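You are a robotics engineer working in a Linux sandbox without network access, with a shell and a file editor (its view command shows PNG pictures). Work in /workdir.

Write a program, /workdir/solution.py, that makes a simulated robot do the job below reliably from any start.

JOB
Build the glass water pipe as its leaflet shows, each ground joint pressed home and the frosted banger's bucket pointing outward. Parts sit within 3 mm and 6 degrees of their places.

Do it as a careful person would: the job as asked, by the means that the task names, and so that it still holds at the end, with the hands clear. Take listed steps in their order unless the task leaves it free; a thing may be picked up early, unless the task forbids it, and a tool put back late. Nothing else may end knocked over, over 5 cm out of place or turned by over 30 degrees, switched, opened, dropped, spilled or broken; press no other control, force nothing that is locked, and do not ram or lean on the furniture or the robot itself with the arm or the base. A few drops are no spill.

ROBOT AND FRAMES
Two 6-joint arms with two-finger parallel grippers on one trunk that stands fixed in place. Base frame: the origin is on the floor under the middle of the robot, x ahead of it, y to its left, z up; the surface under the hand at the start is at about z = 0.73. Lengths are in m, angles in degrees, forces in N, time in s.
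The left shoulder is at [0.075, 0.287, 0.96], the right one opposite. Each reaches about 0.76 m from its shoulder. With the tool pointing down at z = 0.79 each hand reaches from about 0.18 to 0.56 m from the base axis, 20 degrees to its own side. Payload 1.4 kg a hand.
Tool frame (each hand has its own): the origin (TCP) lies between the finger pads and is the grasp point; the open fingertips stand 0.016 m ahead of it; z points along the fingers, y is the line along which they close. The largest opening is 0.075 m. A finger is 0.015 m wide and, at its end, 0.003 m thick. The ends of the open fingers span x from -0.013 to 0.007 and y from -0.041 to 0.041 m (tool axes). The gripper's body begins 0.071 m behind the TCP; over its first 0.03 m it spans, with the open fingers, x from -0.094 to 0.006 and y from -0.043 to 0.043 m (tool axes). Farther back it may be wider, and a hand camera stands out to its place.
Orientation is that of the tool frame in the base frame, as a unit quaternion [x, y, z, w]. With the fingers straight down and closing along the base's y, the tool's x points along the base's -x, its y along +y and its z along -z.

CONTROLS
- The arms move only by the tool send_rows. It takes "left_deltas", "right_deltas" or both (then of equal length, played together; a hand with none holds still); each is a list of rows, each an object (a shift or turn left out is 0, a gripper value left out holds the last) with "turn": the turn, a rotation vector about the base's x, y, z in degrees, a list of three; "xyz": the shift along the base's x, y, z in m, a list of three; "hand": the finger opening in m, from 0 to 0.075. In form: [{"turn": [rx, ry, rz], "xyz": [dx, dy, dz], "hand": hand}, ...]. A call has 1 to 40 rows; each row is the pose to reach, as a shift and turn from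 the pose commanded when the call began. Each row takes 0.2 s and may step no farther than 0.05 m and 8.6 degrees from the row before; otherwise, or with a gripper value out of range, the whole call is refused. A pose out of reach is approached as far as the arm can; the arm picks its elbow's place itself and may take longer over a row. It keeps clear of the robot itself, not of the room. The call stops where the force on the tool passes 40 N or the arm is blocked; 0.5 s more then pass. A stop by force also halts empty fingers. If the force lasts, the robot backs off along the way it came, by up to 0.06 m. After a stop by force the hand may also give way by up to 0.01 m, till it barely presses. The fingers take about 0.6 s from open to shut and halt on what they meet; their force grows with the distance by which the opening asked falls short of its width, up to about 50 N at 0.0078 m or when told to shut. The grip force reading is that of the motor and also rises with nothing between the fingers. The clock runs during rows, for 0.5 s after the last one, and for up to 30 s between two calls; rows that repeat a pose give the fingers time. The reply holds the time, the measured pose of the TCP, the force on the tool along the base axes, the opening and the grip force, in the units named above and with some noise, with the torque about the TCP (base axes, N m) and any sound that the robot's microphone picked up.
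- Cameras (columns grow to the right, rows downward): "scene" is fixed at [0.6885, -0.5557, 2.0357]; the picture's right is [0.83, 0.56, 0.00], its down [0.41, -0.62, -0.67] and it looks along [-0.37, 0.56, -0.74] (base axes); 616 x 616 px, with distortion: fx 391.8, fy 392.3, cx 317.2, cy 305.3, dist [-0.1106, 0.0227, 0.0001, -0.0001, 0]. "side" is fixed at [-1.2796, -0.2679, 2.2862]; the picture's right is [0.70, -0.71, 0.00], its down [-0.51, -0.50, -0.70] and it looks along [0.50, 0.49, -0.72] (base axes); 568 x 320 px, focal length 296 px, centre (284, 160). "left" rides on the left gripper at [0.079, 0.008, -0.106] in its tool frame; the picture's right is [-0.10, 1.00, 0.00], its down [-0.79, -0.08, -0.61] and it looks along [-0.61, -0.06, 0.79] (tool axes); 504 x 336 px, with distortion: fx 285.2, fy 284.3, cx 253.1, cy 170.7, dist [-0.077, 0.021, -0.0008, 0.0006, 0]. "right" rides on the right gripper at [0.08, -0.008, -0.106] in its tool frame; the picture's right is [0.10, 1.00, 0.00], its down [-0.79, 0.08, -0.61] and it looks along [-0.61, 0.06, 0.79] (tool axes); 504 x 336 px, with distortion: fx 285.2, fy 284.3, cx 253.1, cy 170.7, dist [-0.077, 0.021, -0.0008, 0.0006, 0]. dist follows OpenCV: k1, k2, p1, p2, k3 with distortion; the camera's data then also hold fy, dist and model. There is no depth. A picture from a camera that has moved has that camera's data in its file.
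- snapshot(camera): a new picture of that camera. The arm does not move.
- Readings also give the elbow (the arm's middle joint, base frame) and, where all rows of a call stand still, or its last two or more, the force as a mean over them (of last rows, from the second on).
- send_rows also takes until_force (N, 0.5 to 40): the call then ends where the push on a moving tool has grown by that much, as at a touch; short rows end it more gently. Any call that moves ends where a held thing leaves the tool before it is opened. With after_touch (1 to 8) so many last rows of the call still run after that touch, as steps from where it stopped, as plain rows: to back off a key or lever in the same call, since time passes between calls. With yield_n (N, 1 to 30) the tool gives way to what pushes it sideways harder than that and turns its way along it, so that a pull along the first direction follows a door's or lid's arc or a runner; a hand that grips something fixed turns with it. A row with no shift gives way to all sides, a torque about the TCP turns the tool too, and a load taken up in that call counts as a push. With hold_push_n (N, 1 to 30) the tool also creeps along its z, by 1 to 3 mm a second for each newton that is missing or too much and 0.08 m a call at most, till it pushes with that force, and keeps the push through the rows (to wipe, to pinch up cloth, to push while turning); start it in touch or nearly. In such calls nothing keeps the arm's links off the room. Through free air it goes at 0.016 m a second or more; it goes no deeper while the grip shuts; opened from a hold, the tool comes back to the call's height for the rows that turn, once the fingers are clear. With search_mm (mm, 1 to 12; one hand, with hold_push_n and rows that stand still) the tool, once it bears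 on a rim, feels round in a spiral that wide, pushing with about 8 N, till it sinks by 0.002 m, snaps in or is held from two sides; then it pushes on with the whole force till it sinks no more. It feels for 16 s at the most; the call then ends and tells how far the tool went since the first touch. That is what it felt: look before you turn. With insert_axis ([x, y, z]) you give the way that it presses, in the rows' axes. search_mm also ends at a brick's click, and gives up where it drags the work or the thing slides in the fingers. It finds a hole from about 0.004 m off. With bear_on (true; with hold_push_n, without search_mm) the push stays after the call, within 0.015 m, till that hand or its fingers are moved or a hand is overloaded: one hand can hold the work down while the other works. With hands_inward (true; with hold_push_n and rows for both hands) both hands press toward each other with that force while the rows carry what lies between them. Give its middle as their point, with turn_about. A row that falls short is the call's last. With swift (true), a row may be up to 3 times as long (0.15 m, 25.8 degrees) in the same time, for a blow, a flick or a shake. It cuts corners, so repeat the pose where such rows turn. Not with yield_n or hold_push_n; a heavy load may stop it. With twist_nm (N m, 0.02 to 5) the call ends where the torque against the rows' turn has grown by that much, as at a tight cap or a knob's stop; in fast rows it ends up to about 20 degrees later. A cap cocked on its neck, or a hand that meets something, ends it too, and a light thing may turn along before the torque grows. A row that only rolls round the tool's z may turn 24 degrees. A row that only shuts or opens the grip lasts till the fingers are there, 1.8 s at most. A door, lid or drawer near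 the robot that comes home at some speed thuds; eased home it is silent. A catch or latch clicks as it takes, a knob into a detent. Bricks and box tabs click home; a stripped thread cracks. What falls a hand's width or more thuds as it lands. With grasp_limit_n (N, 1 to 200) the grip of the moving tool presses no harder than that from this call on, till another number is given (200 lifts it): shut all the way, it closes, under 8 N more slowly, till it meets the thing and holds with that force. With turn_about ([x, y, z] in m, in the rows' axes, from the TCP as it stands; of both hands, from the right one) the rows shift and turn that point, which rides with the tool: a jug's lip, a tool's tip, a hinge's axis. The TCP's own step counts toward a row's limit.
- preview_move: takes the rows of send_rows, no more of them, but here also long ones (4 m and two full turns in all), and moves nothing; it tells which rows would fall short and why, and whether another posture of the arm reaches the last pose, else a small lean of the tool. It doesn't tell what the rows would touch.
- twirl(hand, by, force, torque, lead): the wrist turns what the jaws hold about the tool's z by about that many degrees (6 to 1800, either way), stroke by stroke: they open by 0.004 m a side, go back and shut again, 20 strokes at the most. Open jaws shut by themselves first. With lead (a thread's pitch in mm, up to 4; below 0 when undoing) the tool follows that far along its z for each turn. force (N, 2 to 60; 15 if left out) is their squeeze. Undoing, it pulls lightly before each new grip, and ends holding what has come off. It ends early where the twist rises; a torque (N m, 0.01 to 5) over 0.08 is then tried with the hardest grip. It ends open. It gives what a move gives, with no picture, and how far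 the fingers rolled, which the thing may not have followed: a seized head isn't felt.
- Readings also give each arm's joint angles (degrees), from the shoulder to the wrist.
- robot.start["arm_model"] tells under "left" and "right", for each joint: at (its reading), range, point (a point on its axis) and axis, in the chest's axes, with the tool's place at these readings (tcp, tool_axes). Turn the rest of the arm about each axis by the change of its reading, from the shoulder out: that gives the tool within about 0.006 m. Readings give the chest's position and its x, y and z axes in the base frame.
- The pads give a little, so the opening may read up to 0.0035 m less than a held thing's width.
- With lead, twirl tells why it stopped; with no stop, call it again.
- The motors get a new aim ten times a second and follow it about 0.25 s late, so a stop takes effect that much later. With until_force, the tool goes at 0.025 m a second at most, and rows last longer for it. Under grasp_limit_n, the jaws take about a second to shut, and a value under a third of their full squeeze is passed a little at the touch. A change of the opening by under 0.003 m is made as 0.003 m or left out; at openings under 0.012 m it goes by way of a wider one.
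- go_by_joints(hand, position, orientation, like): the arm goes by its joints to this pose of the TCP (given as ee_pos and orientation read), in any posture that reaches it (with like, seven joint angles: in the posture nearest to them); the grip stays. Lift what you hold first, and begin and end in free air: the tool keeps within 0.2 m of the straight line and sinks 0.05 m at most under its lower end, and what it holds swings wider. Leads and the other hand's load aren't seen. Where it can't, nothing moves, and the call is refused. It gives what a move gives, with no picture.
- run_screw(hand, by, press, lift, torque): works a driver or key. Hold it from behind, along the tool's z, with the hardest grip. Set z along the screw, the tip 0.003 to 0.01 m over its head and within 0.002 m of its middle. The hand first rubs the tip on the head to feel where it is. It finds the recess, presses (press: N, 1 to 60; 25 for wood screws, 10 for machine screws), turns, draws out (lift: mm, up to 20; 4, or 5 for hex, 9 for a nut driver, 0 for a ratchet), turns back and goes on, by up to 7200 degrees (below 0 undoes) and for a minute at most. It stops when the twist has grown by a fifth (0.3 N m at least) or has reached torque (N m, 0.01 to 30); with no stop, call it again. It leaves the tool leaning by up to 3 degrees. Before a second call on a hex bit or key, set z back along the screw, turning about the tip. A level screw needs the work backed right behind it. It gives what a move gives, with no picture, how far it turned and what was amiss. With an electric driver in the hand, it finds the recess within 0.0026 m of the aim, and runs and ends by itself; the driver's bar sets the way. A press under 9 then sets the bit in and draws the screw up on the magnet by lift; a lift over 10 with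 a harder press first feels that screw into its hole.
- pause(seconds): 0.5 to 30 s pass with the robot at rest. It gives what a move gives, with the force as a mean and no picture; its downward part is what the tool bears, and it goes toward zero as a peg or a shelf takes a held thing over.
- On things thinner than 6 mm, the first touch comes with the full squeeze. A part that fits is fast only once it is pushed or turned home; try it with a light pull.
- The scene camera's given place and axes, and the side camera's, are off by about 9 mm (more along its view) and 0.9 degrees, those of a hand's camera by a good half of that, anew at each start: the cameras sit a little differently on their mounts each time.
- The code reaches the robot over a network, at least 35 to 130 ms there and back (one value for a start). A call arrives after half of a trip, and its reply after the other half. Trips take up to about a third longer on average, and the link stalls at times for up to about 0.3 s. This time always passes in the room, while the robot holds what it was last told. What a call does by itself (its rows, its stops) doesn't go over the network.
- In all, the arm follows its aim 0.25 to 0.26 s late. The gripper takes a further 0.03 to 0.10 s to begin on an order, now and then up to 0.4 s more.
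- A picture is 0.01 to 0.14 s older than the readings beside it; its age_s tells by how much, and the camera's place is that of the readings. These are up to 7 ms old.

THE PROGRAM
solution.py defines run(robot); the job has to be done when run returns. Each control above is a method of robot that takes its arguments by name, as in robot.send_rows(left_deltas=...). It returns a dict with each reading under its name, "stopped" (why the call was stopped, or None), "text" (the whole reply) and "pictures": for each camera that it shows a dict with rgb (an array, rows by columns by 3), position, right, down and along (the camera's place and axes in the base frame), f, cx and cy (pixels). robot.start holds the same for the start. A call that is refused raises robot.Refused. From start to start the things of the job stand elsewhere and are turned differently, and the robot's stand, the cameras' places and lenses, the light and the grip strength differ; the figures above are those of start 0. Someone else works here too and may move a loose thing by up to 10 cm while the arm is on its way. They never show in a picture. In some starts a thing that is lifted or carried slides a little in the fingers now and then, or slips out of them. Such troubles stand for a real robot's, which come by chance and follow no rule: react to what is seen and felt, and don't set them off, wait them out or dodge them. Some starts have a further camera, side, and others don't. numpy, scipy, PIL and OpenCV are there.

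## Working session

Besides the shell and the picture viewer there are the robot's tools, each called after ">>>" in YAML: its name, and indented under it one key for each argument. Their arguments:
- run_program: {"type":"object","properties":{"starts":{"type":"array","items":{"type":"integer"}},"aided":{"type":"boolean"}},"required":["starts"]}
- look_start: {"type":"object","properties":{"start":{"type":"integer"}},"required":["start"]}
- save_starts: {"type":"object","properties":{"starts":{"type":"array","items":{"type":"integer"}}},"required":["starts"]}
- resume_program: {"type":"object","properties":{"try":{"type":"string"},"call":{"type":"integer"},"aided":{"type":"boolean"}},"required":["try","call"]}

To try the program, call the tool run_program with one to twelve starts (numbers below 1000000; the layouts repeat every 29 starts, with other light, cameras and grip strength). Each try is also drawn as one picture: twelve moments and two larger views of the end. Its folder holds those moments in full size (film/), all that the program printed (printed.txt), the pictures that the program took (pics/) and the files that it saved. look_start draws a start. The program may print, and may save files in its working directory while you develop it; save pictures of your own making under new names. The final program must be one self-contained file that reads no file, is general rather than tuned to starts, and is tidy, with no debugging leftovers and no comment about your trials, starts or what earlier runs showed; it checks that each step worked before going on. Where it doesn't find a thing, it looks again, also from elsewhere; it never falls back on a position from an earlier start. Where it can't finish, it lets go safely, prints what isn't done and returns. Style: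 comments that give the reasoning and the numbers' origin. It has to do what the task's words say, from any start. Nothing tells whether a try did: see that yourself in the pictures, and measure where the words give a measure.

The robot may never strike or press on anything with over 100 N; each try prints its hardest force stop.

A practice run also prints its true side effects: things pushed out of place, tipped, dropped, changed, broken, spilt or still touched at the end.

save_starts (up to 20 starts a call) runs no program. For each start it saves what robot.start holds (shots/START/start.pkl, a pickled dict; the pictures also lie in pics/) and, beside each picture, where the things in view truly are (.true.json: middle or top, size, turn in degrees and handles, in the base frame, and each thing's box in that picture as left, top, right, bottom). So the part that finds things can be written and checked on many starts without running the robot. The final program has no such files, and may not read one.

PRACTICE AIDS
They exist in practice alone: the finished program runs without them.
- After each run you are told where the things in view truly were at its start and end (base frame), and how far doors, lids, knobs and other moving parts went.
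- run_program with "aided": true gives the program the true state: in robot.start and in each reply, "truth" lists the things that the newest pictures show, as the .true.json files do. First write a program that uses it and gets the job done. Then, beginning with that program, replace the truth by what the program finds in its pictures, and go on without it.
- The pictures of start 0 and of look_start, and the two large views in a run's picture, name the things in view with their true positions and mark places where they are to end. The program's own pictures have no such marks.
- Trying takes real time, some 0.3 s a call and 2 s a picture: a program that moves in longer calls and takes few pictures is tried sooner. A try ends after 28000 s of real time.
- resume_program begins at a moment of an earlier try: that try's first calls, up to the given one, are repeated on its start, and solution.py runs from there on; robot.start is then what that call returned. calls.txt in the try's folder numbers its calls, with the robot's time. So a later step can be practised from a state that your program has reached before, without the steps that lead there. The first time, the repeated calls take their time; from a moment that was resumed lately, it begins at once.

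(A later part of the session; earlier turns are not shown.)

View /tmp/a.png

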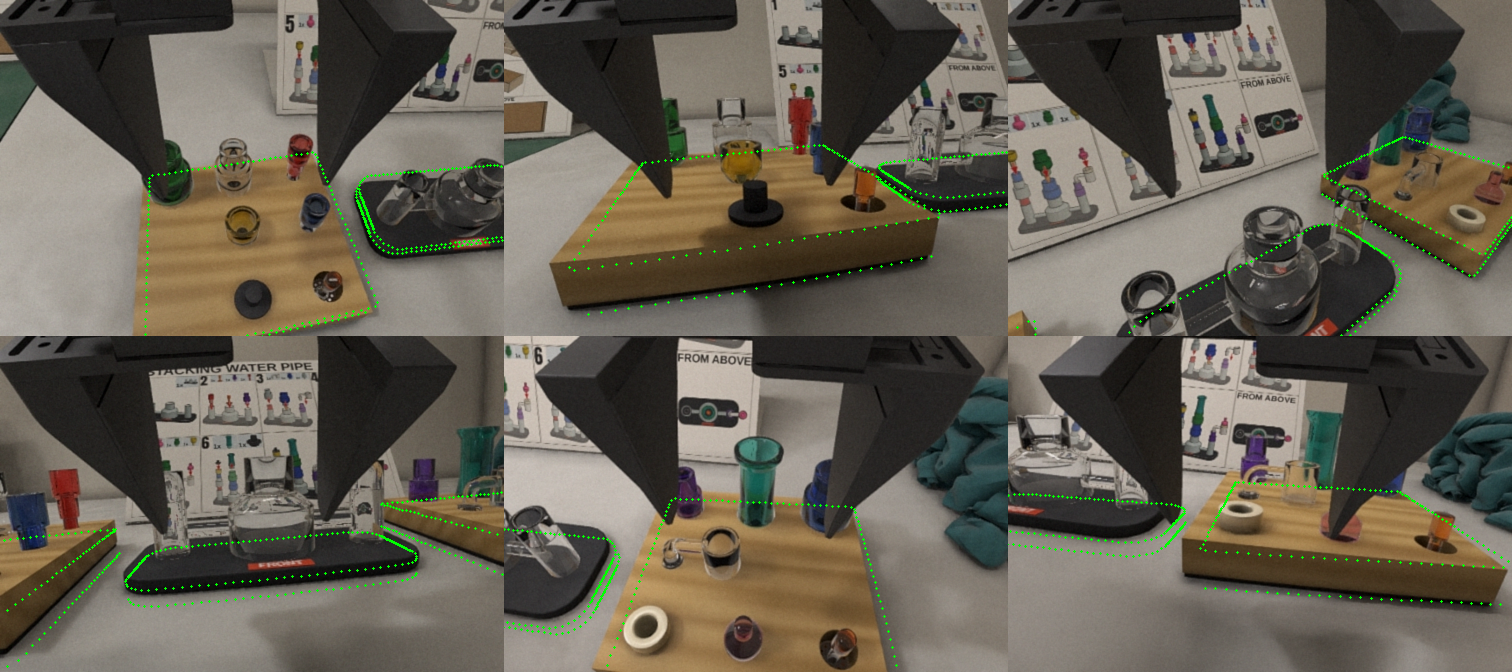

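```bash
cd /workdir; cat > t2.py <<'E'
from geo0 import *
from mont import mont
from scipy.optimize import least_squares
S=snaps('006_start10')[:-4]
def fmask(h):
    A=np.array([p['rgb'].mean(2) for p in S if p['h']==h]);m=(np.percentile(A,90,axis=0)<95)&(np.median(A,0)<85)
    m=cv2.morphologyEx(m.astype('u1'),cv2.MORPH_OPEN,np.ones((3,3)));m[:,:][-60:]|=0
    return cv2.dilate(m,np.ones((7,7)))
FM={h:fmask(h) for h in('left','right')}
def bodies(g):
    return {'r1':(Tz(-85+g[8],(.478+g[9],.267+g[10],.73)),(g[0],g[1],0,g[2],g[3])),'r2':(Tz(-88+g[11],(.51+g[12],-.233+g[13],.73)),(g[0],g[1],0,g[2],g[3])),'b':(Tz(-90,(.498,.02,.73)),(g[4],g[5],g[6],0,g[7]))}
g=np.array([.1,.09,.003,.029,.11,.048,.025,.010,0,0,0,0,0,0])
for p in S:
    f=cv2.GaussianBlur(p['rgb'].astype('f'),(0,0),.6);p['Y']=np.clip((f[...,0]-f[...,2])/(f.sum(2)+30)*5,0,1.2);p['lum']=f.mean(2);p['Yl']=(f[...,0]-f[...,2])
    p['T']=campose(p)
def assoc(p,g,L):
    o=[]
    for k,(Tb,G) in bodies(g).items():
        T=inv(p['T'])@Tb;X,Tn,out,kind=slab(*G,inv(T)[:3,3]);u,n=normals(p,T,X,Tn,out)
        ok=((kind==0)|(kind==2))&(ap(T,X)[:,2]>.03)&(u[:,0]>4)&(u[:,0]<499)&(u[:,1]>4)&(u[:,1]<331);idx=np.flatnonzero(ok)
        if not len(idx):continue
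        s=np.arange(-L-4,L+4.01,.5);uv=u[idx,None]+n[idx,None]*s[:,None]
        fm=sample(FM[p['h']].astype('f'),uv)
        if k=='b': F=sample(np.clip(np.log(p['lum']+5),np.log(45),9),uv)*-1;Fl=-sample(p['lum'],uv)
        else: F=sample(p['Y'],uv);Fl=sample(p['Yl'],uv)
        D=F[:,:-12]-F[:,12:];D[(fm[:,:-12]+fm[:,12:])>0]=0;j=D.argmax(1)
        good=D.max(1)>.35
        d=np.zeros(len(idx))
        for a in np.flatnonzero(good):
            w=np.maximum(Fl[a,j[a]:j[a]+12]-Fl[a,j[a]+1:j[a]+13],0)**2;d[a]=(w*(s[j[a]:j[a]+12]+.25)).sum()/(w.sum()+1e-9)
        o.append((k,idx[good],(u[idx]+n[idx]*d[:,None])[good],n[idx][good]))
    return o
def res(p,T,g,A):
    r=[];B=bodies(g)
    for k,idx,e,n in A:
        X=slab(*B[k][1],np.zeros(3))[0][idx];r.append(((proj(p,ap(inv(T)@B[k][0],X))-e)*n).sum(1))
    return np.concatenate(r)
def fit1(p,g,Ls):
    for L in Ls:
        A=assoc(p,g,L);T0=p['T'];Tr=campose(p)
        f=lambda v:np.r_[res(p,T0@ex(v),g,A),lg(inv(Tr)@T0@ex(v))/[.01,.01,.01,.05,.05,.05]*max(.5,L/8)]
        o=least_squares(f,np.zeros(6),loss='cauchy',f_scale=max(.5,L/6));p['T']=T0@ex(o.x)
    p['A']=A;p['J']=o.jac
for p in S: fit1(p,g,(40,30,20,10,5,3))
for it in range(5):
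    H=np.zeros((14,14));b=np.zeros(14)
    for p in S:
        A=p['A'];r=res(p,p['T'],g,A);w=1/(1+(r/.5)**2)
        Jc=np.array([(res(p,p['T']@ex(np.eye(6)[i]*1e-5),g,A)-r)/1e-5 for i in range(6)]).T
        Jg=np.array([(res(p,p['T'],g+np.eye(14)[i]*1e-5,A)-r)/1e-5 for i in range(14)]).T
        Hc=Jc.T@(w[:,None]*Jc)+np.diag(.25/np.array([.01,.01,.01,.05,.05,.05])**2);Hx=Jg.T@(w[:,None]*Jc);K=Hx@np.linalg.inv(Hc)
        H+=Jg.T@(w[:,None]*Jg)-K@Hx.T;b+=Jg.T@(w*r)-K@(Jc.T@(w*r))
    H[4,4]+=1e13;g-=np.linalg.solve(H+1e-6*np.eye(14),b);print(g)
    for p in S: fit1(p,g,(4,3))
ims=[]
for i,p in enumerate(S):
    h=p['h'];r=res(p,p['T'],g,p['A']);Tt=T4(R.from_quat(p['read'][h+'_orientation']).as_matrix(),p['read'][h+'_ee_pos']);Tr=campose(p)
    Tt2=p['T']@inv(Tr)@Tt
    print(i,h,len(r),'%.2f'%np.median(abs(r)),'dTCP',np.round((Tt2-Tt)[:3,3]*1e3,1),'rot',np.round(np.degrees(lg(p['T']@inv(Tr))[3:]),1),p['read'][h+'_joint angles'])
    im=p['rgb'][...,::-1].copy()
    for k,(Tb,G) in bodies(g).items():
        T=inv(p['T'])@Tb;X,Tn,out,kind=slab(*G,inv(T)[:3,3]);Xc=ap(T,X)
        for u in proj(p,Xc[(kind>=0)&(Xc[:,2]>.02)]): cv2.circle(im,tuple(np.round(u).astype(int).tolist()),1,(0,255,0),-1)
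    ims.append(im)
mont(ims,6,flip=True,scale=.6,labels=range(99))
pickle.dump([{k:v for k,v in p.items() if k not in('Y','lum','Yl','J')} for p in S],open('s10.pkl','wb'))
E
time python3 t2.py
```

```text
[ 0.0998  0.0897  0.0037  0.0289  0.11    0.0479  0.0251  0.0104  0.2966 -0.0006  0.0003  0.2826  0.0004 -0.0006]
[ 0.0998  0.0897  0.0039  0.0288  0.11    0.0478  0.0251  0.0106  0.3929 -0.0008  0.0004  0.3462  0.0005 -0.0007]
[ 0.0998  0.0896  0.0039  0.0288  0.11    0.0477  0.0252  0.0107  0.4296 -0.0008  0.0004  0.3693  0.0005 -0.0008]
[ 0.0998  0.0896  0.004   0.0287  0.11    0.0477  0.0253  0.0107  0.4404 -0.0008  0.0005  0.383   0.0006 -0.0008]
[ 0.0998  0.0896  0.004   0.0288  0.11    0.0477  0.0254  0.0107  0.4441 -0.0009  0.0005  0.3844  0.0006 -0.0008]
0 left 164 0.17 dTCP [-0.7 -1.6 -6.2] rot [-1.9 -0.8  1.6] [4.2, 34.4, 0.0, 73.3, 72.1, 89.9, 4.3]
1 left 119 0.22 dTCP [ 1.4 -0.  -5.7] rot [-2.3 -0.1  0.9] [4.3, 34.1, 0.0, 82.7, 53.6, 90.4, 4.4]
2 left 63 0.11 dTCP [ 2.4  1.2 -5.6] rot [-2.5  0.1  0.2] [4.4, 28.1, 0.0, 95.8, 31.5, 91.6, 4.2]
3 left 59 0.17 dTCP [-0.7 -0.2 -4.4] rot [-2.2 -0.2  0.3] [10.9, 35.2, 0.0, 84.4, 35.1, 90.7, 1.3]
4 left 29 0.06 dTCP [ 0.8 -1.1 -5.2] rot [-1.9 -0.5  0.7] [-3.5, 34.2, 0.0, 86.7, 34.6, 88.8, -3.3]
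5 left 109 0.19 dTCP [ 0.3 -3.4 -5.7] rot [-2.1 -0.8  0.7] [-4.1, 21.6, 0.0, 109.4, 29.6, 88.6, -3.7]
6 left 149 0.18 dTCP [ 1.5 -0.5 -5.4] rot [-2.  -0.   0.7] [14.0, 22.9, 0.0, 107.0, 30.5, 94.5, 13.4]
7 left 161 0.71 dTCP [ 3.7 -6.3 -4.5] rot [-0.8  0.9  1.4] [7.3, 11.8, 0.0, 143.2, -9.6, 94.1, 5.9]
8 left 164 0.17 dTCP [ 3.4 -1.  -5.6] rot [-1.5 -0.1  0.3] [18.8, 13.7, 0.0, 140.1, -7.7, 100.6, 15.5]
9 left 173 0.13 dTCP [ 1.8 -0.8 -5.8] rot [-1.6 -0.1  0.3] [18.8, 1.3, 0.0, 131.7, 13.6, 100.6, 15.5]
10 left 223 0.18 dTCP [-0.5  0.  -7.1] rot [-1.5  0.3  0.8] [29.9, 33.7, 0.0, 77.8, 53.2, 90.3, 0.3]
11 left 128 0.19 dTCP [ 0.4 -0.6 -6.6] rot [-1.4  0.6  0.3] [31.6, 38.3, 0.0, 78.5, 37.8, 90.6, 1.6]
12 left 130 0.23 dTCP [-0.4 -1.4 -5.6] rot [-1.1  0.7  0.9] [24.4, 32.1, 0.0, 96.0, 22.2, 89.7, -0.4]
13 left 180 0.19 dTCP [ 4.5  1.5 -7.5] rot [-1.1  0.8  0.4] [37.8, 32.8, 0.0, 100.3, 17.2, 110.4, 32.4]
14 left 231 0.15 dTCP [ 4.8  2.1 -7.9] rot [-0.9  0.7  0.1] [45.4, 28.8, 0.0, 120.6, -4.1, 120.0, 35.9]
15 left 219 0.13 dTCP [ 1.3 -1.5 -7. ] rot [-1.1  0.7  0.2] [39.4, 18.8, 0.0, 99.1, 38.3, 108.5, 35.2]
16 left 221 0.17 dTCP [-0.  -3.3 -6.7] rot [-1.9 -0.9  1.2] [0.2, 8.5, 0.0, 95.7, 75.5, 90.1, 0.5]
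17 right 172 0.11 dTCP [ 2.  -5.2 -3. ] rot [-1.   1.4  1.5] [8.7, 36.4, 0.0, 69.6, 73.7, 89.8, 9.0]
18 right 122 0.13 dTCP [ 2.6 -5.9 -4. ] rot [-1.3  2.2  1.3] [8.8, 35.3, 0.0, 80.2, 55.1, 91.3, 9.0]
19 right 94 0.10 dTCP [ 2.4 -6.9 -5.6] rot [-1.4  2.1  1. ] [9.1, 29.4, 0.0, 94.1, 32.4, 93.8, 8.8]
20 right 69 0.12 dTCP [ 3.6 -8.1 -5.4] rot [-1.8  2.   0.9] [15.1, 37.1, 0.0, 81.2, 36.7, 92.6, 5.5]
21 right 36 0.05 dTCP [ 1.5 -3.4 -6.5] rot [-1.1  2.1  1. ] [1.3, 33.8, 0.0, 87.2, 34.1, 90.8, 1.1]
22 right 143 0.11 dTCP [ 2.1 -3.3 -5.5] rot [-1.1  2.2  1.2] [1.1, 21.4, 0.0, 109.5, 29.5, 90.3, 1.2]
23 right 148 0.14 dTCP [ 2.9 -9.1 -4.6] rot [-1.7  1.9  1.2] [19.0, 25.0, 0.0, 104.2, 31.5, 96.1, 18.0]
24 right 141 0.24 dTCP [ 3.3 -6.6 -6.8] rot [-1.8  2.   1.1] [14.0, 12.7, 0.0, 141.6, -7.9, 97.6, 11.7]
25 right 154 0.15 dTCP [  4.6 -10.4  -6.6] rot [-2.4  1.6  0.9] [24.9, 15.6, 0.0, 137.0, -5.2, 103.7, 21.0]
26 right 170 0.14 dTCP [ 4.1 -9.9 -7. ] rot [-2.4  1.7  1. ] [24.9, 4.3, 0.0, 128.6, 15.1, 103.6, 20.9]
27 right 206 0.21 dTCP [  5.5 -10.2  -5.2] rot [-2.5  1.   1.1] [34.2, 39.3, 0.0, 69.0, 56.4, 91.3, 4.6]
28 right 123 0.16 dTCP [  5.8 -10.7  -6.9] rot [-2.8  1.1  0.9] [35.9, 44.0, 0.0, 68.7, 42.0, 92.5, 5.3]
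29 right 144 0.24 dTCP [ 4.7 -8.4 -7.5] rot [-2.7  1.5  0.8] [29.0, 36.4, 0.0, 89.0, 25.1, 92.1, 3.7]
30 right 179 0.14 dTCP [  6.5 -13.8  -6.5] rot [-3.3  1.3  1. ] [42.1, 38.1, 0.0, 91.2, 23.1, 112.5, 36.5]
31 right 222 0.12 dTCP [  8.3 -14.7  -7.5] rot [-3.8  1.1  0.9] [49.4, 34.2, 0.0, 111.4, 2.0, 122.2, 39.5]
32 right 210 0.16 dTCP [  4.9 -10.9  -6.1] rot [-3.4  1.2  1.2] [43.7, 25.0, 0.0, 90.0, 42.7, 110.3, 39.4]
33 right 174 0.11 dTCP [ 1.6 -4.1 -2.8] rot [-0.8  1.5  1.5] [0.1, 8.7, 0.0, 95.1, 75.9, 90.2, 0.1]
34 left 264 0.16 dTCP [ 0.8 -2.5 -6.2] rot [-1.3 -0.1  1.5] [25.1, 34.5, 0.0, 66.2, 79.0, 89.8, 25.2]
real	0m20.749s
user	0m20.560s
sys	0m0.256s
```

View /tmp/a.png

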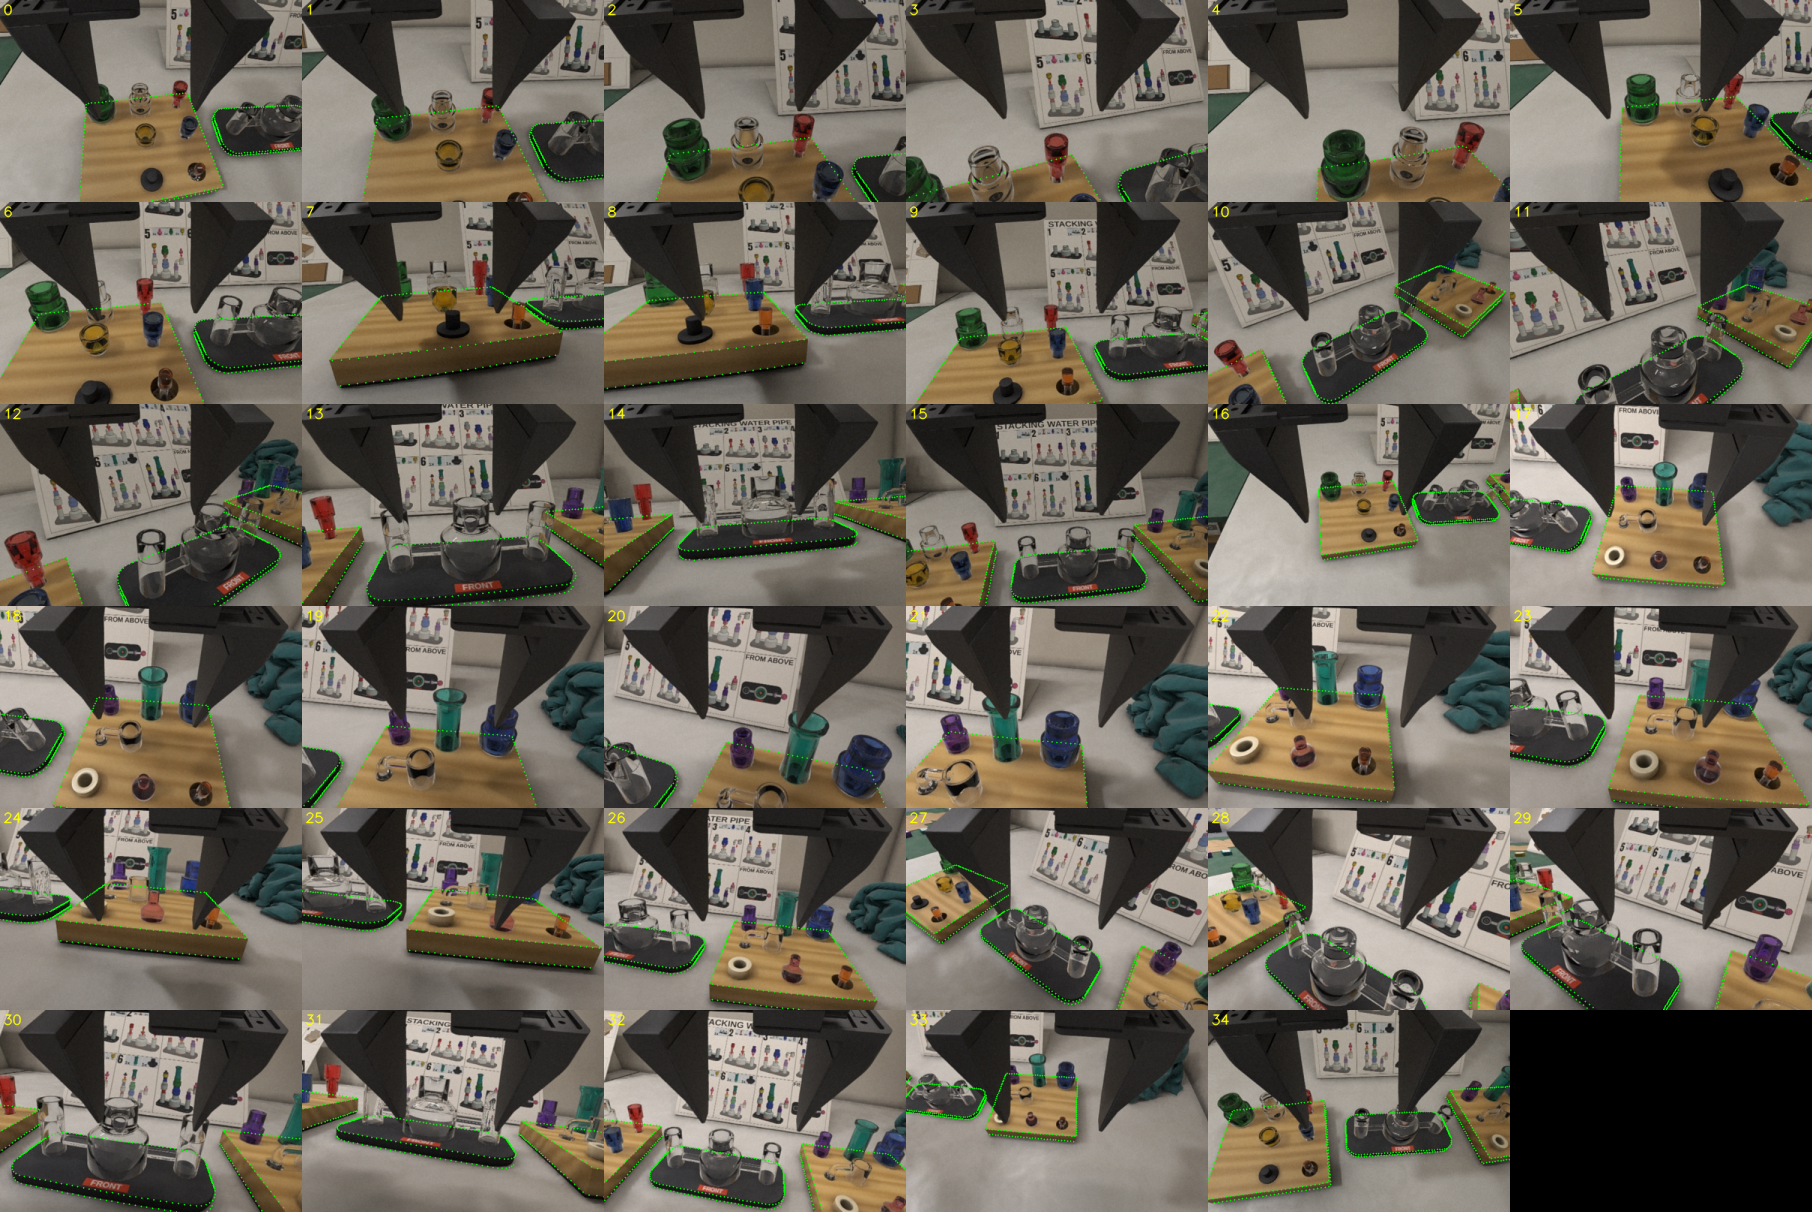

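```bash
cd /workdir; cat > t3.py <<'E'
from geo0 import *
from kin import fk,ik,model,rot
from scipy.optimize import least_squares
S=pickle.load(open('s10.pkl','rb'))
g=np.array([0.0998,0.0896,0.004,0.0288,0.11,0.0477,0.0254,0.0107,0.4441,-0.0009,0.0005,0.3844,0.0006,-0.0008])
def bodies(g):
    return {'r1':(Tz(-85+g[8],(.478+g[9],.267+g[10],.73)),(g[0],g[1],0,g[2],g[3])),'r2':(Tz(-88+g[11],(.51+g[12],-.233+g[13],.73)),(g[0],g[1],0,g[2],g[3])),'b':(Tz(-90,(.498,.02,.73)),(g[4],g[5],g[6],0,g[7]))}
B=bodies(g);XS={k:ap(B[k][0],slab(*B[k][1],np.zeros(3))[0]) for k in B}
def res(p,T): return np.concatenate([((proj(p,ap(inv(T),XS[k][idx]))-e)*n).sum(1) for k,idx,e,n in p['A']])
def grav(h,q):
    P,A,t,Rt=model(h);M=np.eye(3);o=np.zeros(3);ps=[];ax=[]
    for i in range(6):
        p=M@P[i]+o;a=M@A[i];ps.append(p);ax.append(a);r=rot(a,q[i]);M=r@M;o=r@(o-p)+p
    tcp=M@t+o;Rm=M@Rt
    ms=[(1.3,(ps[1]+ps[2])/2,1),(1.0,(ps[2]+ps[3])/2,2),(.45,ps[3]*.3+ps[4]*.7,3),(.4,ps[5],4),(.7,tcp+Rm@[-.04,0,-.1],5)]
    return np.array([sum(m*np.cross(c-ps[j],[0,0,-9.81])@ax[j] for m,c,l in ms if l>=j) for j in range(6)])
for h in('left','right'):
    V=[p for p in S if p['h']==h]
    Tm=[inv(T4(R.from_quat(p['read'][h+'_orientation']).as_matrix(),p['read'][h+'_ee_pos']))@campose(p) for p in V];Tm=Tm[0]@ex(np.mean([lg(inv(Tm[0])@t) for t in Tm],0));print(Tm)
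    prev=None
    for p in V:
        Tt=campose(p)@inv(Tm);p['q']=ik(h,Tt[:3,3],Tt[:3,:3]);p['tau']=grav(h,p['q']);p['dir']=np.zeros(6) if prev is None else np.sign(p['q']-prev);prev=p['q']
        p['err']=np.degrees(ik(h,*p['cmd'])-p['q'])
    for name,sig in(('off',[.03]*6+[1e-9]*12),('sag',[.03]*6+[.01]*6+[1e-9]*6),('sag+lash',[.03]*6+[.01]*6+[.01]*6)):
        sg=np.array([.005]*3+[.01]*3+sig)
        def T(p,v):
            v=v*sg;pp,M=fk(h,p['q']+v[6:12]+v[12:18]*p['tau']+v[18:24]*p['dir']);return T4(M,pp)@Tm@ex(v[:6])
        o=least_squares(lambda v:np.concatenate([res(p,T(p,v))/4 for p in V]+[v]),np.zeros(24),loss='soft_l1',f_scale=.2)
        v=o.x*sg;print(h,name,'mount',v[:3]*1e3,np.degrees(v[3:6]),'\n off',np.degrees(v[6:12]),'\n sag',np.degrees(v[12:18]),'\n lash',np.degrees(v[18:]))
        print(' ',np.round([np.median(abs(res(p,T(p,o.x)))) for p in V],2))
    for p in V: print(np.round(p['err'],2),p['dir'],np.round(p['tau'],2))
E
python3 t3.py; python3 - <<'E'
import cv2,numpy as np
from mont import mont
mont([cv2.imread(f'/workdir/shots/{s}/pics/000_left.png') for s in range(12)],4,flip=True,scale=.75,labels=range(99))
E
```

```text
[[-0.0978 -0.788  -0.6079  0.0792]
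 [ 0.9952 -0.0784 -0.0585  0.0077]
 [-0.0015 -0.6107  0.7919 -0.1068]
 [ 0.      0.      0.      1.    ]]
left off mount [-2.9953  1.5065  1.7653] [-0.6441 -0.0745 -0.0497] 
 off [-1.1571  1.2987 -0.5812  0.4093 -1.8774  0.3144] 
 sag [-0.  0.  0. -0.  0. -0.] 
 lash [-0. -0.  0.  0.  0.  0.]
  [0.46 0.56 0.93 2.05 1.31 1.94 0.5  1.53 0.78 0.89 1.27 0.83 0.76 0.58 0.71 1.13 0.45 0.25]
left sag mount [-2.5687 -0.9095  4.5928] [-0.4689  0.0036 -0.0018] 
 off [-1.0218  0.2098 -0.3115  0.4462 -1.8279  0.417 ] 
 sag [-0.      0.0468 -0.0472  0.6602  0.5302 -0.0005] 
 lash [0. 0. 0. 0. 0. 0.]
  [0.41 0.47 0.76 1.58 1.19 1.98 0.52 1.67 0.65 0.77 1.17 0.65 0.82 0.56 0.85 1.24 0.44 0.31]
left sag+lash mount [-2.2358 -2.2773  4.2741] [-0.4059  0.0913  0.0562] 
 off [-0.9397  0.0271 -0.4543  0.3499 -1.93    0.4002] 
 sag [-0.      0.0584 -0.0322  0.7006 -0.0891 -0.0006] 
 lash [-0.1199 -0.021  -0.0709 -0.1059 -0.0745 -0.0324]
  [0.61 0.54 0.92 2.89 1.4  1.26 0.43 1.52 0.52 0.5  0.74 0.58 1.34 0.58 0.8  0.6  0.39 0.29]
[ 0.25  1.13 -1.77  0.93  0.1   0.16] [0. 0. 0. 0. 0. 0.] [ 0.    9.85  5.16  0.1   0.   -0.  ]
[ 0.19 -0.28 -0.15  0.09  0.36 -0.02] [ 1. -1.  1. -1.  1.  1.] [ 0.    9.95  5.31  0.36 -0.   -0.  ]
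[ 0.18 -0.18  0.18 -0.28  0.22 -0.12] [ 1. -1.  1. -1.  1. -1.] [ 0.    9.41  5.52  0.76 -0.01 -0.  ]
[ 0.39  0.48 -0.54  0.39 -0.   -0.06] [ 1.  1. -1.  1. -1. -1.] [ 0.   10.46  5.66  0.78 -0.   -0.  ]
[ 0.08 -0.2  -0.27  0.03 -0.29  0.12] [-1. -1.  1. -1. -1. -1.] [ 0.   10.26  5.61  0.76  0.01  0.  ]
[-0.1  -0.3   0.23 -0.44 -0.06 -0.33] [-1. -1.  1. -1. -1. -1.] [ 0.    8.19  5.14  0.63  0.01 -0.  ]
[ 0.16  0.55 -0.52  0.24  0.31  0.12] [ 1.  1. -1.  1.  1.  1.] [ 0.    8.42  5.19  0.64 -0.04 -0.  ]
[-0.16 -0.38  0.2  -0.06 -0.14 -0.14] [-1. -1.  1. -1. -1. -1.] [ 0.    5.86  4.16  1.   -0.03  0.  ]
[ 0.09  0.15 -0.17  0.44  0.08  0.17] [ 1.  1. -1.  1.  1.  1.] [ 0.    6.2   4.24  0.98 -0.09 -0.  ]
[ 0.04 -0.56 -0.18  0.52  0.09  0.18] [ 1. -1. -1.  1. -1. -1.] [ 0.    5.59  5.39  0.97 -0.09  0.  ]
[ 0.23  0.76 -0.76  0.29 -0.22 -0.27] [ 1.  1. -1.  1. -1. -1.] [ 0.   10.15  5.54  0.52 -0.    0.  ]
[ 0.4   0.76 -0.45  0.11  0.26  0.13] [ 1.  1.  1. -1.  1.  1.] [ 0.   10.88  5.72  0.78 -0.   -0.  ]
[ 0.02 -0.07  0.06 -0.34 -0.07 -0.15] [-1. -1.  1. -1. -1. -1.] [ 0.    9.92  5.51  0.88  0.   -0.  ]
[ 0.35  0.58 -0.42  0.7   0.36  0.39] [ 1.  1.  1. -1.  1.  1.] [ 0.    9.79  5.3   0.87 -0.17 -0.  ]
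[ 0.28 -0.23  0.79 -0.79  0.45  0.17] [ 1. -1.  1. -1.  1.  1.] [ 0.    8.5   4.5   0.96 -0.23  0.  ]
[-0.2  -0.22 -0.84  0.7  -0.2   0.01] [-1. -1. -1.  1. -1. -1.] [ 0.    8.33  5.66  0.73 -0.16  0.  ]
[-0.2   0.69 -0.92  0.63 -0.18 -0.51] [-1. -1. -1.  1. -1. -1.] [ 0.    6.39  5.18  0.11 -0.    0.  ]
[-0.07  0.73 -0.93  0.63  0.18 -0.14] [ 1.  1. -1.  1. -1.  1.] [ 0.    9.87  5.17  0.11  0.01 -0.  ]
[[ 0.097  -0.7878 -0.6083  0.0802]
 [ 0.9953  0.0757  0.0607 -0.0072]
 [-0.0018 -0.6113  0.7914 -0.1064]
 [ 0.      0.      0.      1.    ]]
right off mount [3.9552 7.2871 3.8708] [-0.1888 -0.0532 -2.5659] 
 off [-1.7358  1.228  -0.2129  1.6029 -0.9902 -0.6297] 
 sag [-0. -0. -0.  0.  0. -0.] 
 lash [-0.  0.  0. -0.  0.  0.]
  [1.12 1.19 2.69 1.69 5.34 1.63 0.75 1.08 2.23 1.2  2.74 2.18 1.27 1.21 0.81 0.81 1.14]
right sag mount [1.2397 3.8883 6.5079] [ 0.3939 -0.0645 -2.495 ] 
 off [-1.3713  0.2792 -0.2534  1.5087 -0.9411 -0.5528] 
 sag [-0.      0.0398 -0.0775  1.023  -0.8033 -0.0007] 
 lash [-0.  0.  0. -0.  0. -0.]
  [0.79 1.01 2.34 1.36 4.84 1.72 0.64 1.12 1.17 0.78 2.95 2.4  1.26 1.1  0.97 0.74 0.84]
right sag+lash mount [-0.2078  0.9064  6.4039] [ 0.3104 -0.175  -1.9198] 
 off [-1.0436  0.318  -1.008   1.8641 -0.7401 -0.8888] 
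 sag [ 0.      0.0492 -0.0651  1.2858 -2.0937 -0.0005] 
 lash [-0.2291 -0.021  -0.0004  0.0583 -0.2594 -0.1485]
  [0.49 0.78 1.98 4.32 4.32 1.98 0.54 0.63 0.77 0.82 1.28 2.5  2.   0.72 0.82 0.65 0.35]
[ 0.24  0.21  0.25 -0.17  0.29  0.01] [0. 0. 0. 0. 0. 0.] [ 0.   10.09  5.17  0.1   0.01 -0.  ]
[ 0.12 -0.46  0.71 -0.64  0.3  -0.11] [ 1. -1.  1. -1.  1. -1.] [ 0.   10.1   5.33  0.36 -0.01 -0.  ]
[ 0.18 -0.64  0.6  -0.47  0.18 -0.41] [ 1. -1.  1. -1.  1. -1.] [ 0.    9.58  5.52  0.75 -0.03 -0.  ]
[ 0.29  0.36 -0.46  0.16 -0.23 -0.55] [ 1.  1. -1.  1. -1. -1.] [ 0.   10.7   5.68  0.77 -0.02 -0.  ]
[-0.31 -0.03 -0.45  0.3  -0.42 -0.22] [-1. -1.  1. -1. -1. -1.] [ 0.   10.23  5.61  0.77 -0.01  0.  ]
[ 0.01 -0.27  0.42 -0.52  0.08 -0.13] [-1. -1.  1. -1. -1.  1.] [ 0.    8.17  5.15  0.63 -0.   -0.  ]
[ 0.24  0.49 -0.83  0.76  0.43  0.2 ] [ 1.  1. -1.  1.  1.  1.] [ 0.    8.71  5.21  0.63 -0.05 -0.  ]
[-0.03 -0.14  0.24 -0.61  0.3  -0.17] [-1. -1.  1. -1.  1. -1.] [ 0.    6.02  4.2   0.98 -0.06 -0.  ]
[ 0.21  0.57 -0.58  0.33  0.46  0.1 ] [ 1.  1. -1.  1.  1.  1.] [ 0.    6.51  4.29  0.95 -0.11 -0.  ]
[ 0.26 -0.51 -0.33  0.28  0.48  0.14] [-1. -1. -1.  1. -1. -1.] [ 0.    5.97  5.36  0.93 -0.11 -0.  ]
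[ 0.15  0.51 -0.72  0.52 -0.18 -0.41] [ 1.  1. -1.  1. -1. -1.] [ 0.   10.83  5.58  0.52 -0.01  0.  ]
[ 0.04  0.69 -0.26  0.08 -0.02  0.04] [ 1.  1. -1. -1.  1.  1.] [ 0.   11.55  5.79  0.78 -0.02 -0.  ]
[-0.   -0.69  0.93 -0.65 -0.11 -0.23] [-1. -1.  1. -1. -1. -1.] [ 0.   10.51  5.59  0.88 -0.02  0.  ]
[ 0.12  0.54 -0.53  0.13  0.09  0.02] [ 1.  1.  1. -1.  1.  1.] [ 0.   10.51  5.4   0.82 -0.19 -0.  ]
[ 0.37 -0.66  0.98 -0.62  0.5   0.38] [ 1. -1.  1. -1.  1.  1.] [ 0.    9.34  4.69  0.91 -0.25  0.  ]
[-0.2  -0.39 -0.53  0.31 -0.19  0.06] [-1. -1. -1.  1. -1. -1.] [ 0.    9.17  5.67  0.69 -0.18  0.  ]
[ 0.    0.23 -0.28  0.2  -0.1   0.08] [-1. -1.  1.  1. -1. -1.] [ 0.    6.45  5.17  0.1  -0.    0.  ]
```

View /tmp/a.png

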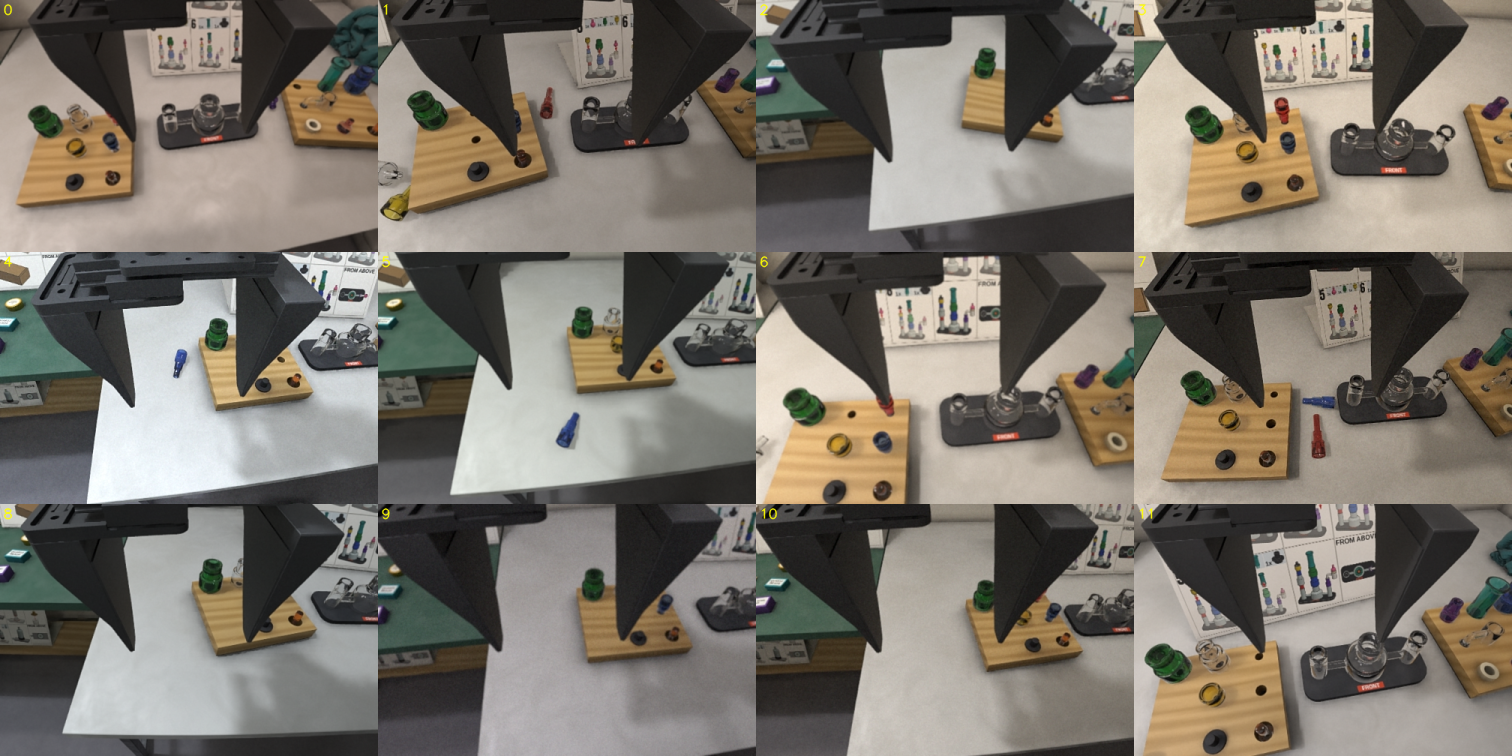

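```bash
cd /workdir; cat > e3.py <<'E'
def run(robot):
    d=Dev(robot)
    for h,s in(('left',1),('right',-1)):
        d.move(h,(.33,.3*s,1.0),tool(0,0))
        d.move(h,(.40,.3*s,1.15),tool(10*s,45))
        for o in(.075,.05,.025,0.0):
            d.move(h,d.cmd[h][0],hand=o,hold=3);d.snap(h,'finger')
        d.move(h,d.cmd[h][0],hand=.075,hold=3)
    if abs(robot.start['left_ee_pos'][0]-.2701)<1e-3:
        d.move('right',(.40,-.2,1.05),tool(30,45))
        d.move('right',(.40,-.08,.98),tool(80,50))
        for az,pi in((0,0),(-45,0),(-90,0),(-120,0),(45,0),(90,0),(0,45),(0,80),(-90,60)):
            d.move('left',(.40,.17,.97),tool(az,pi));d.snap('right','other')
    d.save()
E
./mk.sh e3.py
```

```text
(no output)
```

>>> run_program:
  starts: [10,2,4,5,6,9]

```text
start 10: the program ran to its end; ended at 52 s after 42 calls; force stops 0; side effects: none; picture: runs/007_start10/film.png
truly, at the start (base frame, m): honeycomb diffuser middle [0.422, 0.194, 0.757], turned -85.0 degrees; honeycomb diffuser middle [0.451, -0.303, 0.757], turned -88.0 degrees; banger liner middle [0.445, -0.167, 0.752], turned -88.0 degrees; bubble cap middle [0.448, -0.235, 0.771], turned -88.0 degrees; bowl lid middle [0.416, 0.261, 0.764], turned -85.0 degrees; long downstem middle [0.546, 0.205, 0.774], turned -85.0 degrees; reclaim catcher middle [0.569, -0.162, 0.771], turned -88.0 degrees; blue chamber middle [0.575, -0.298, 0.778], turned -88.0 degrees; small ash catcher middle [0.539, 0.273, 0.777], turned -85.0 degrees; frosted banger middle [0.508, -0.19, 0.765], turned -88.0 degrees; short downstem middle [0.484, 0.199, 0.766], turned -85.0 degrees; green chamber middle [0.533, 0.34, 0.778], turned -85.0 degrees; round bowl middle [0.478, 0.267,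 0.762], turned -85.0 degrees; straight mouthpiece middle [0.572, -0.23, 0.787], turned -88.0 degrees; first bamboo rack middle [0.478, 0.267, 0.744], turned -85.0 degrees; second bamboo rack middle [0.51, -0.233, 0.744], turned -88.0 degrees
truly, at the end (base frame, m): honeycomb diffuser middle [0.422, 0.194, 0.757], turned -85.0 degrees; honeycomb diffuser middle [0.451, -0.303, 0.757], turned -88.0 degrees; banger liner middle [0.445, -0.167, 0.752], turned -88.0 degrees; bubble cap middle [0.448, -0.235, 0.771], turned -88.0 degrees; bowl lid middle [0.416, 0.261, 0.764], turned -85.0 degrees; long downstem middle [0.546, 0.205, 0.774], turned -85.0 degrees; reclaim catcher middle [0.569, -0.162, 0.771], turned -88.0 degrees; blue chamber middle [0.575, -0.298, 0.778], turned -88.0 degrees; small ash catcher middle [0.539, 0.273, 0.777], turned -85.0 degrees; frosted banger middle [0.508, -0.19, 0.765], turned -88.0 degrees; short downstem middle [0.484, 0.199, 0.766], turned -85.0 degrees; green chamber middle [0.533, 0.34, 0.778], turned -85.0 degrees; round bowl middle [0.478, 0.267, 0.762], turned -85.0 degrees; straight mouthpiece middle [0.572, -0.23, 0.787], turned -88.0 degrees; first bamboo rack middle [0.478, 0.267, 0.744], turned -85.0 degrees; pipe base middle [0.498, 0.02, 0.772], turned -90.0 degrees

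start 2: the program ran to its end; ended at 26 s after 22 calls; force stops 0; side effects: none; picture: runs/007_start2/film.png
truly, at the start (base frame, m): honeycomb diffuser middle [0.443, 0.205, 0.757], turned -108.0 degrees; honeycomb diffuser middle [0.483, -0.364, 0.757], turned -95.0 degrees; long downstem middle [0.561, 0.168, 0.774], turned -108.0 degrees; reclaim catcher middle [0.619, -0.24, 0.771], turned -95.0 degrees; blue chamber middle [0.606, -0.375, 0.778], turned -95.0 degrees; small ash catcher middle [0.582, 0.233, 0.777], turned -108.0 degrees; frosted banger middle [0.555, -0.259, 0.765], turned -95.0 degrees; short downstem middle [0.502, 0.187, 0.766], turned -108.0 degrees; green chamber middle [0.602, 0.298, 0.778], turned -108.0 degrees; round bowl middle [0.523, 0.252, 0.762], turned -107.0 degrees; straight mouthpiece middle [0.612, -0.308, 0.787], turned -95.0 degrees; first bamboo rack middle [0.523, 0.252, 0.744], turned -108.0 degrees; second bamboo rack middle [0.551, -0.302, 0.744], turned -95.0 degrees
truly, at the end (base frame, m): long downstem middle [0.561, 0.168, 0.774], turned -108.0 degrees; reclaim catcher middle [0.619, -0.24, 0.771], turned -95.0 degrees; blue chamber middle [0.606, -0.375, 0.778], turned -95.0 degrees; small ash catcher middle [0.582, 0.233, 0.777], turned -108.0 degrees; frosted banger middle [0.555, -0.259, 0.765], turned -95.0 degrees; short downstem middle [0.502, 0.187, 0.766], turned -108.0 degrees; green chamber middle [0.602, 0.298, 0.778], turned -108.0 degrees; round bowl middle [0.523, 0.252, 0.762], turned -107.0 degrees; straight mouthpiece middle [0.612, -0.308, 0.787], turned -95.0 degrees; first bamboo rack middle [0.523, 0.252, 0.744], turned -108.0 degrees; second bamboo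 rack middle [0.551, -0.302, 0.744], turned -95.0 degrees

start 4: the program ran to its end; ended at 23 s after 22 calls; force stops 0; side effects: none; picture: runs/007_start4/film.png
truly, at the start (base frame, m): honeycomb diffuser middle [0.408, 0.209, 0.757], turned -88.0 degrees; honeycomb diffuser middle [0.418, -0.293, 0.757], turned -102.0 degrees; banger liner middle [0.447, -0.16, 0.752], turned -102.0 degrees; bubble cap middle [0.433, -0.226, 0.771], turned -102.0 degrees; bowl lid middle [0.405, 0.277, 0.764], turned -88.0 degrees; long downstem middle [0.532, 0.214, 0.774], turned -88.0 degrees; reclaim catcher middle [0.568, -0.187, 0.771], turned -102.0 degrees; blue chamber middle [0.539, -0.319, 0.778], turned -102.0 degrees; small ash catcher middle [0.529, 0.282, 0.777], turned -88.0 degrees; frosted banger middle [0.503, -0.197, 0.765], turned -102.0 degrees; short downstem middle [0.491, 0.435, 0.741], turned 162.0 degrees; green chamber middle [0.527, 0.35, 0.778], turned -88.0 degrees; round bowl middle [0.467, 0.279, 0.762], turned -88.0 degrees; straight mouthpiece middle [0.554, -0.253, 0.787], turned -102.0 degrees; first bamboo rack middle [0.467, 0.279, 0.744], turned -88.0 degrees; second bamboo rack middle [0.493, -0.24, 0.744], turned -102.0 degrees
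truly, at the end (base frame, m): honeycomb diffuser middle [0.408, 0.209, 0.757], turned -88.0 degrees; banger liner middle [0.447, -0.16, 0.752], turned -102.0 degrees; bowl lid middle [0.405, 0.277, 0.764], turned -88.0 degrees; long downstem middle [0.532, 0.214, 0.774], turned -88.0 degrees; reclaim catcher middle [0.568, -0.187, 0.771], turned -102.0 degrees; blue chamber middle [0.539, -0.319, 0.778], turned -102.0 degrees; small ash catcher middle [0.529, 0.282, 0.777], turned -88.0 degrees; frosted banger middle [0.503, -0.197, 0.765], turned -102.0 degrees; short downstem middle [0.491, 0.435, 0.741], turned 162.0 degrees; green chamber middle [0.527, 0.35, 0.778], turned -88.0 degrees; round bowl middle [0.467, 0.279, 0.762], turned -88.0 degrees; straight mouthpiece middle [0.554, -0.253, 0.787], turned -102.0 degrees; first bamboo rack middle [0.467, 0.279, 0.744], turned -88.0 degrees; second bamboo rack middle [0.493, -0.24, 0.744], turned -102.0 degrees

start 5: the program ran to its end; ended at 25 s after 22 calls; force stops 0; side effects: none; picture: runs/007_start5/film.png
truly, at the start (base frame, m): honeycomb diffuser middle [0.43, 0.271, 0.757], turned -90.0 degrees; honeycomb diffuser middle [0.417, -0.271, 0.757], turned -95.0 degrees; banger liner middle [0.428, -0.136, 0.752], turned -95.0 degrees; bubble cap middle [0.422, -0.204, 0.771], turned -95.0 degrees; bowl lid middle [0.43, 0.339, 0.764], turned -90.0 degrees; long downstem middle [0.568, 0.223, 0.74], turned -113.0 degrees; reclaim catcher middle [0.552, -0.146, 0.771], turned -95.0 degrees; blue chamber middle [0.54, -0.282, 0.778], turned -95.0 degrees; small ash catcher middle [0.554, 0.34, 0.777], turned -90.0 degrees; frosted banger middle [0.494, -0.111, 0.764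], turned -67.0 degrees; short downstem middle [0.326, 0.462, 0.741], turned -28.0 degrees; green chamber middle [0.553, 0.408, 0.778], turned -90.0 degrees; round bowl middle [0.492, 0.34, 0.762], turned -89.0 degrees; straight mouthpiece middle [0.546, -0.214, 0.787], turned -95.0 degrees; first bamboo rack middle [0.492, 0.34, 0.744], turned -90.0 degrees; second bamboo rack middle [0.484, -0.209, 0.744], turned -95.0 degrees
truly, at the end (base frame, m): banger liner middle [0.428, -0.136, 0.752], turned -95.0 degrees; bowl lid middle [0.43, 0.339, 0.764], turned -90.0 degrees; long downstem middle [0.568, 0.223, 0.74], turned -113.0 degrees; reclaim catcher middle [0.552, -0.146, 0.771], turned -95.0 degrees; blue chamber middle [0.54, -0.282, 0.778], turned -95.0 degrees; small ash catcher middle [0.554, 0.34, 0.777], turned -90.0 degrees; frosted banger middle [0.494, -0.111, 0.764], turned -67.0 degrees; short downstem middle [0.326, 0.462, 0.741], turned -28.0 degrees; green chamber middle [0.553, 0.408, 0.778], turned -90.0 degrees; round bowl middle [0.492, 0.34, 0.762], turned -89.0 degrees; straight mouthpiece middle [0.546, -0.214, 0.787], turned -95.0 degrees; second bamboo rack middle [0.484, -0.209, 0.744], turned -95.0 degrees; first bamboo rack middle [0.492, 0.34, 0.744], turned -90.0 degrees

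start 6: the program ran to its end; ended at 23 s after 22 calls; force stops 0; side effects: none; picture: runs/007_start6/film.png
truly, at the start (base frame, m): honeycomb diffuser middle [0.286, 0.221, 0.757], turned -92.0 degrees; honeycomb diffuser middle [0.317, -0.288, 0.757], turned -91.0 degrees; banger liner middle [0.32, -0.152, 0.752], turned -91.0 degrees; bubble cap middle [0.319, -0.22, 0.771], turned -91.0 degrees; bowl lid middle [0.289, 0.289, 0.764], turned -92.0 degrees; long downstem middle [0.41, 0.217, 0.774], turned -92.0 degrees; reclaim catcher middle [0.444, -0.154, 0.771], turned -91.0 degrees; blue chamber middle [0.441, -0.29, 0.778], turned -91.0 degrees; small ash catcher middle [0.353, 0.458, 0.748], turned -128.0 degrees; frosted banger middle [0.382, -0.178, 0.765], turned -91.0 degrees; short downstem middle [0.348, 0.219, 0.766], turned -92.0 degrees; green chamber middle [0.415, 0.353, 0.778], turned -92.0 degrees; round bowl middle [0.351, 0.287, 0.762], turned -92.0 degrees; straight mouthpiece middle [0.443, -0.222, 0.787], turned -91.0 degrees; second bamboo rack middle [0.381, -0.221, 0.744], turned -91.0 degrees; pipe base middle [0.398, 0.02, 0.772], turned -90.0 degrees
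truly, at the end (base frame, m): long downstem middle [0.41, 0.217, 0.774], turned -92.0 degrees; blue chamber middle [0.441, -0.29, 0.778], turned -91.0 degrees; small ash catcher middle [0.353, 0.458, 0.748], turned -128.0 degrees; frosted banger middle [0.382, -0.178, 0.765], turned -91.0 degrees; green chamber middle [0.415, 0.353, 0.778], turned -92.0 degrees; round bowl middle [0.351, 0.287, 0.762], turned -92.0 degrees; straight mouthpiece middle [0.443, -0.222, 0.787], turned -91.0 degrees; first bamboo rack middle [0.35, 0.287, 0.744], turned -92.0 degrees; second bamboo rack middle [0.381, -0.221, 0.744], turned -91.0 degrees

start 9: the program ran to its end; ended at 24 s after 22 calls; force stops 0; side effects: none; picture: runs/007_start9/film.png
truly, at the start (base frame, m): honeycomb diffuser middle [0.39, 0.238, 0.757], turned -91.0 degrees; honeycomb diffuser middle [0.367, -0.299, 0.757], turned -91.0 degrees; banger liner middle [0.369, -0.163, 0.752], turned -91.0 degrees; bubble cap middle [0.368, -0.231, 0.771], turned -91.0 degrees; bowl lid middle [0.392, 0.306, 0.764], turned -91.0 degrees; long downstem middle [0.514, 0.235, 0.774], turned -91.0 degrees; reclaim catcher middle [0.493, -0.165, 0.771], turned -91.0 degrees; blue chamber middle [0.491, -0.301, 0.778], turned -91.0 degrees; small ash catcher middle [0.516, 0.303, 0.777], turned -91.0 degrees; frosted banger middle [0.431, -0.189, 0.765], turned -91.0 degrees; short downstem middle [0.452, 0.236, 0.766], turned -91.0 degrees; green chamber middle [0.517, 0.371, 0.778], turned -91.0 degrees; round bowl middle [0.454, 0.304, 0.762], turned -91.0 degrees; straight mouthpiece middle [0.492, -0.233, 0.787], turned -91.0 degrees; first bamboo rack middle [0.454, 0.304,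 0.744], turned -91.0 degrees; second bamboo rack middle [0.43, -0.232, 0.744], turned -91.0 degrees
truly, at the end (base frame, m): honeycomb diffuser middle [0.39, 0.238, 0.757], turned -91.0 degrees; honeycomb diffuser middle [0.367, -0.299, 0.757], turned -91.0 degrees; banger liner middle [0.369, -0.163, 0.752], turned -91.0 degrees; bubble cap middle [0.368, -0.231, 0.771], turned -91.0 degrees; bowl lid middle [0.392, 0.306, 0.764], turned -91.0 degrees; long downstem middle [0.514, 0.235, 0.774], turned -91.0 degrees; reclaim catcher middle [0.493, -0.165, 0.771], turned -91.0 degrees; blue chamber middle [0.491, -0.301, 0.778], turned -91.0 degrees; small ash catcher middle [0.516, 0.303, 0.777], turned -91.0 degrees; frosted banger middle [0.431, -0.189, 0.765], turned -91.0 degrees; short downstem middle [0.452, 0.236, 0.766], turned -91.0 degrees; green chamber middle [0.517, 0.371, 0.778], turned -91.0 degrees; round bowl middle [0.454, 0.304, 0.762], turned -91.0 degrees; straight mouthpiece middle [0.492, -0.233, 0.787], turned -91.0 degrees; second bamboo rack middle [0.43, -0.232, 0.744], turned -91.0 degrees; first bamboo rack middle [0.454, 0.304, 0.744], turned -91.0 degrees
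```

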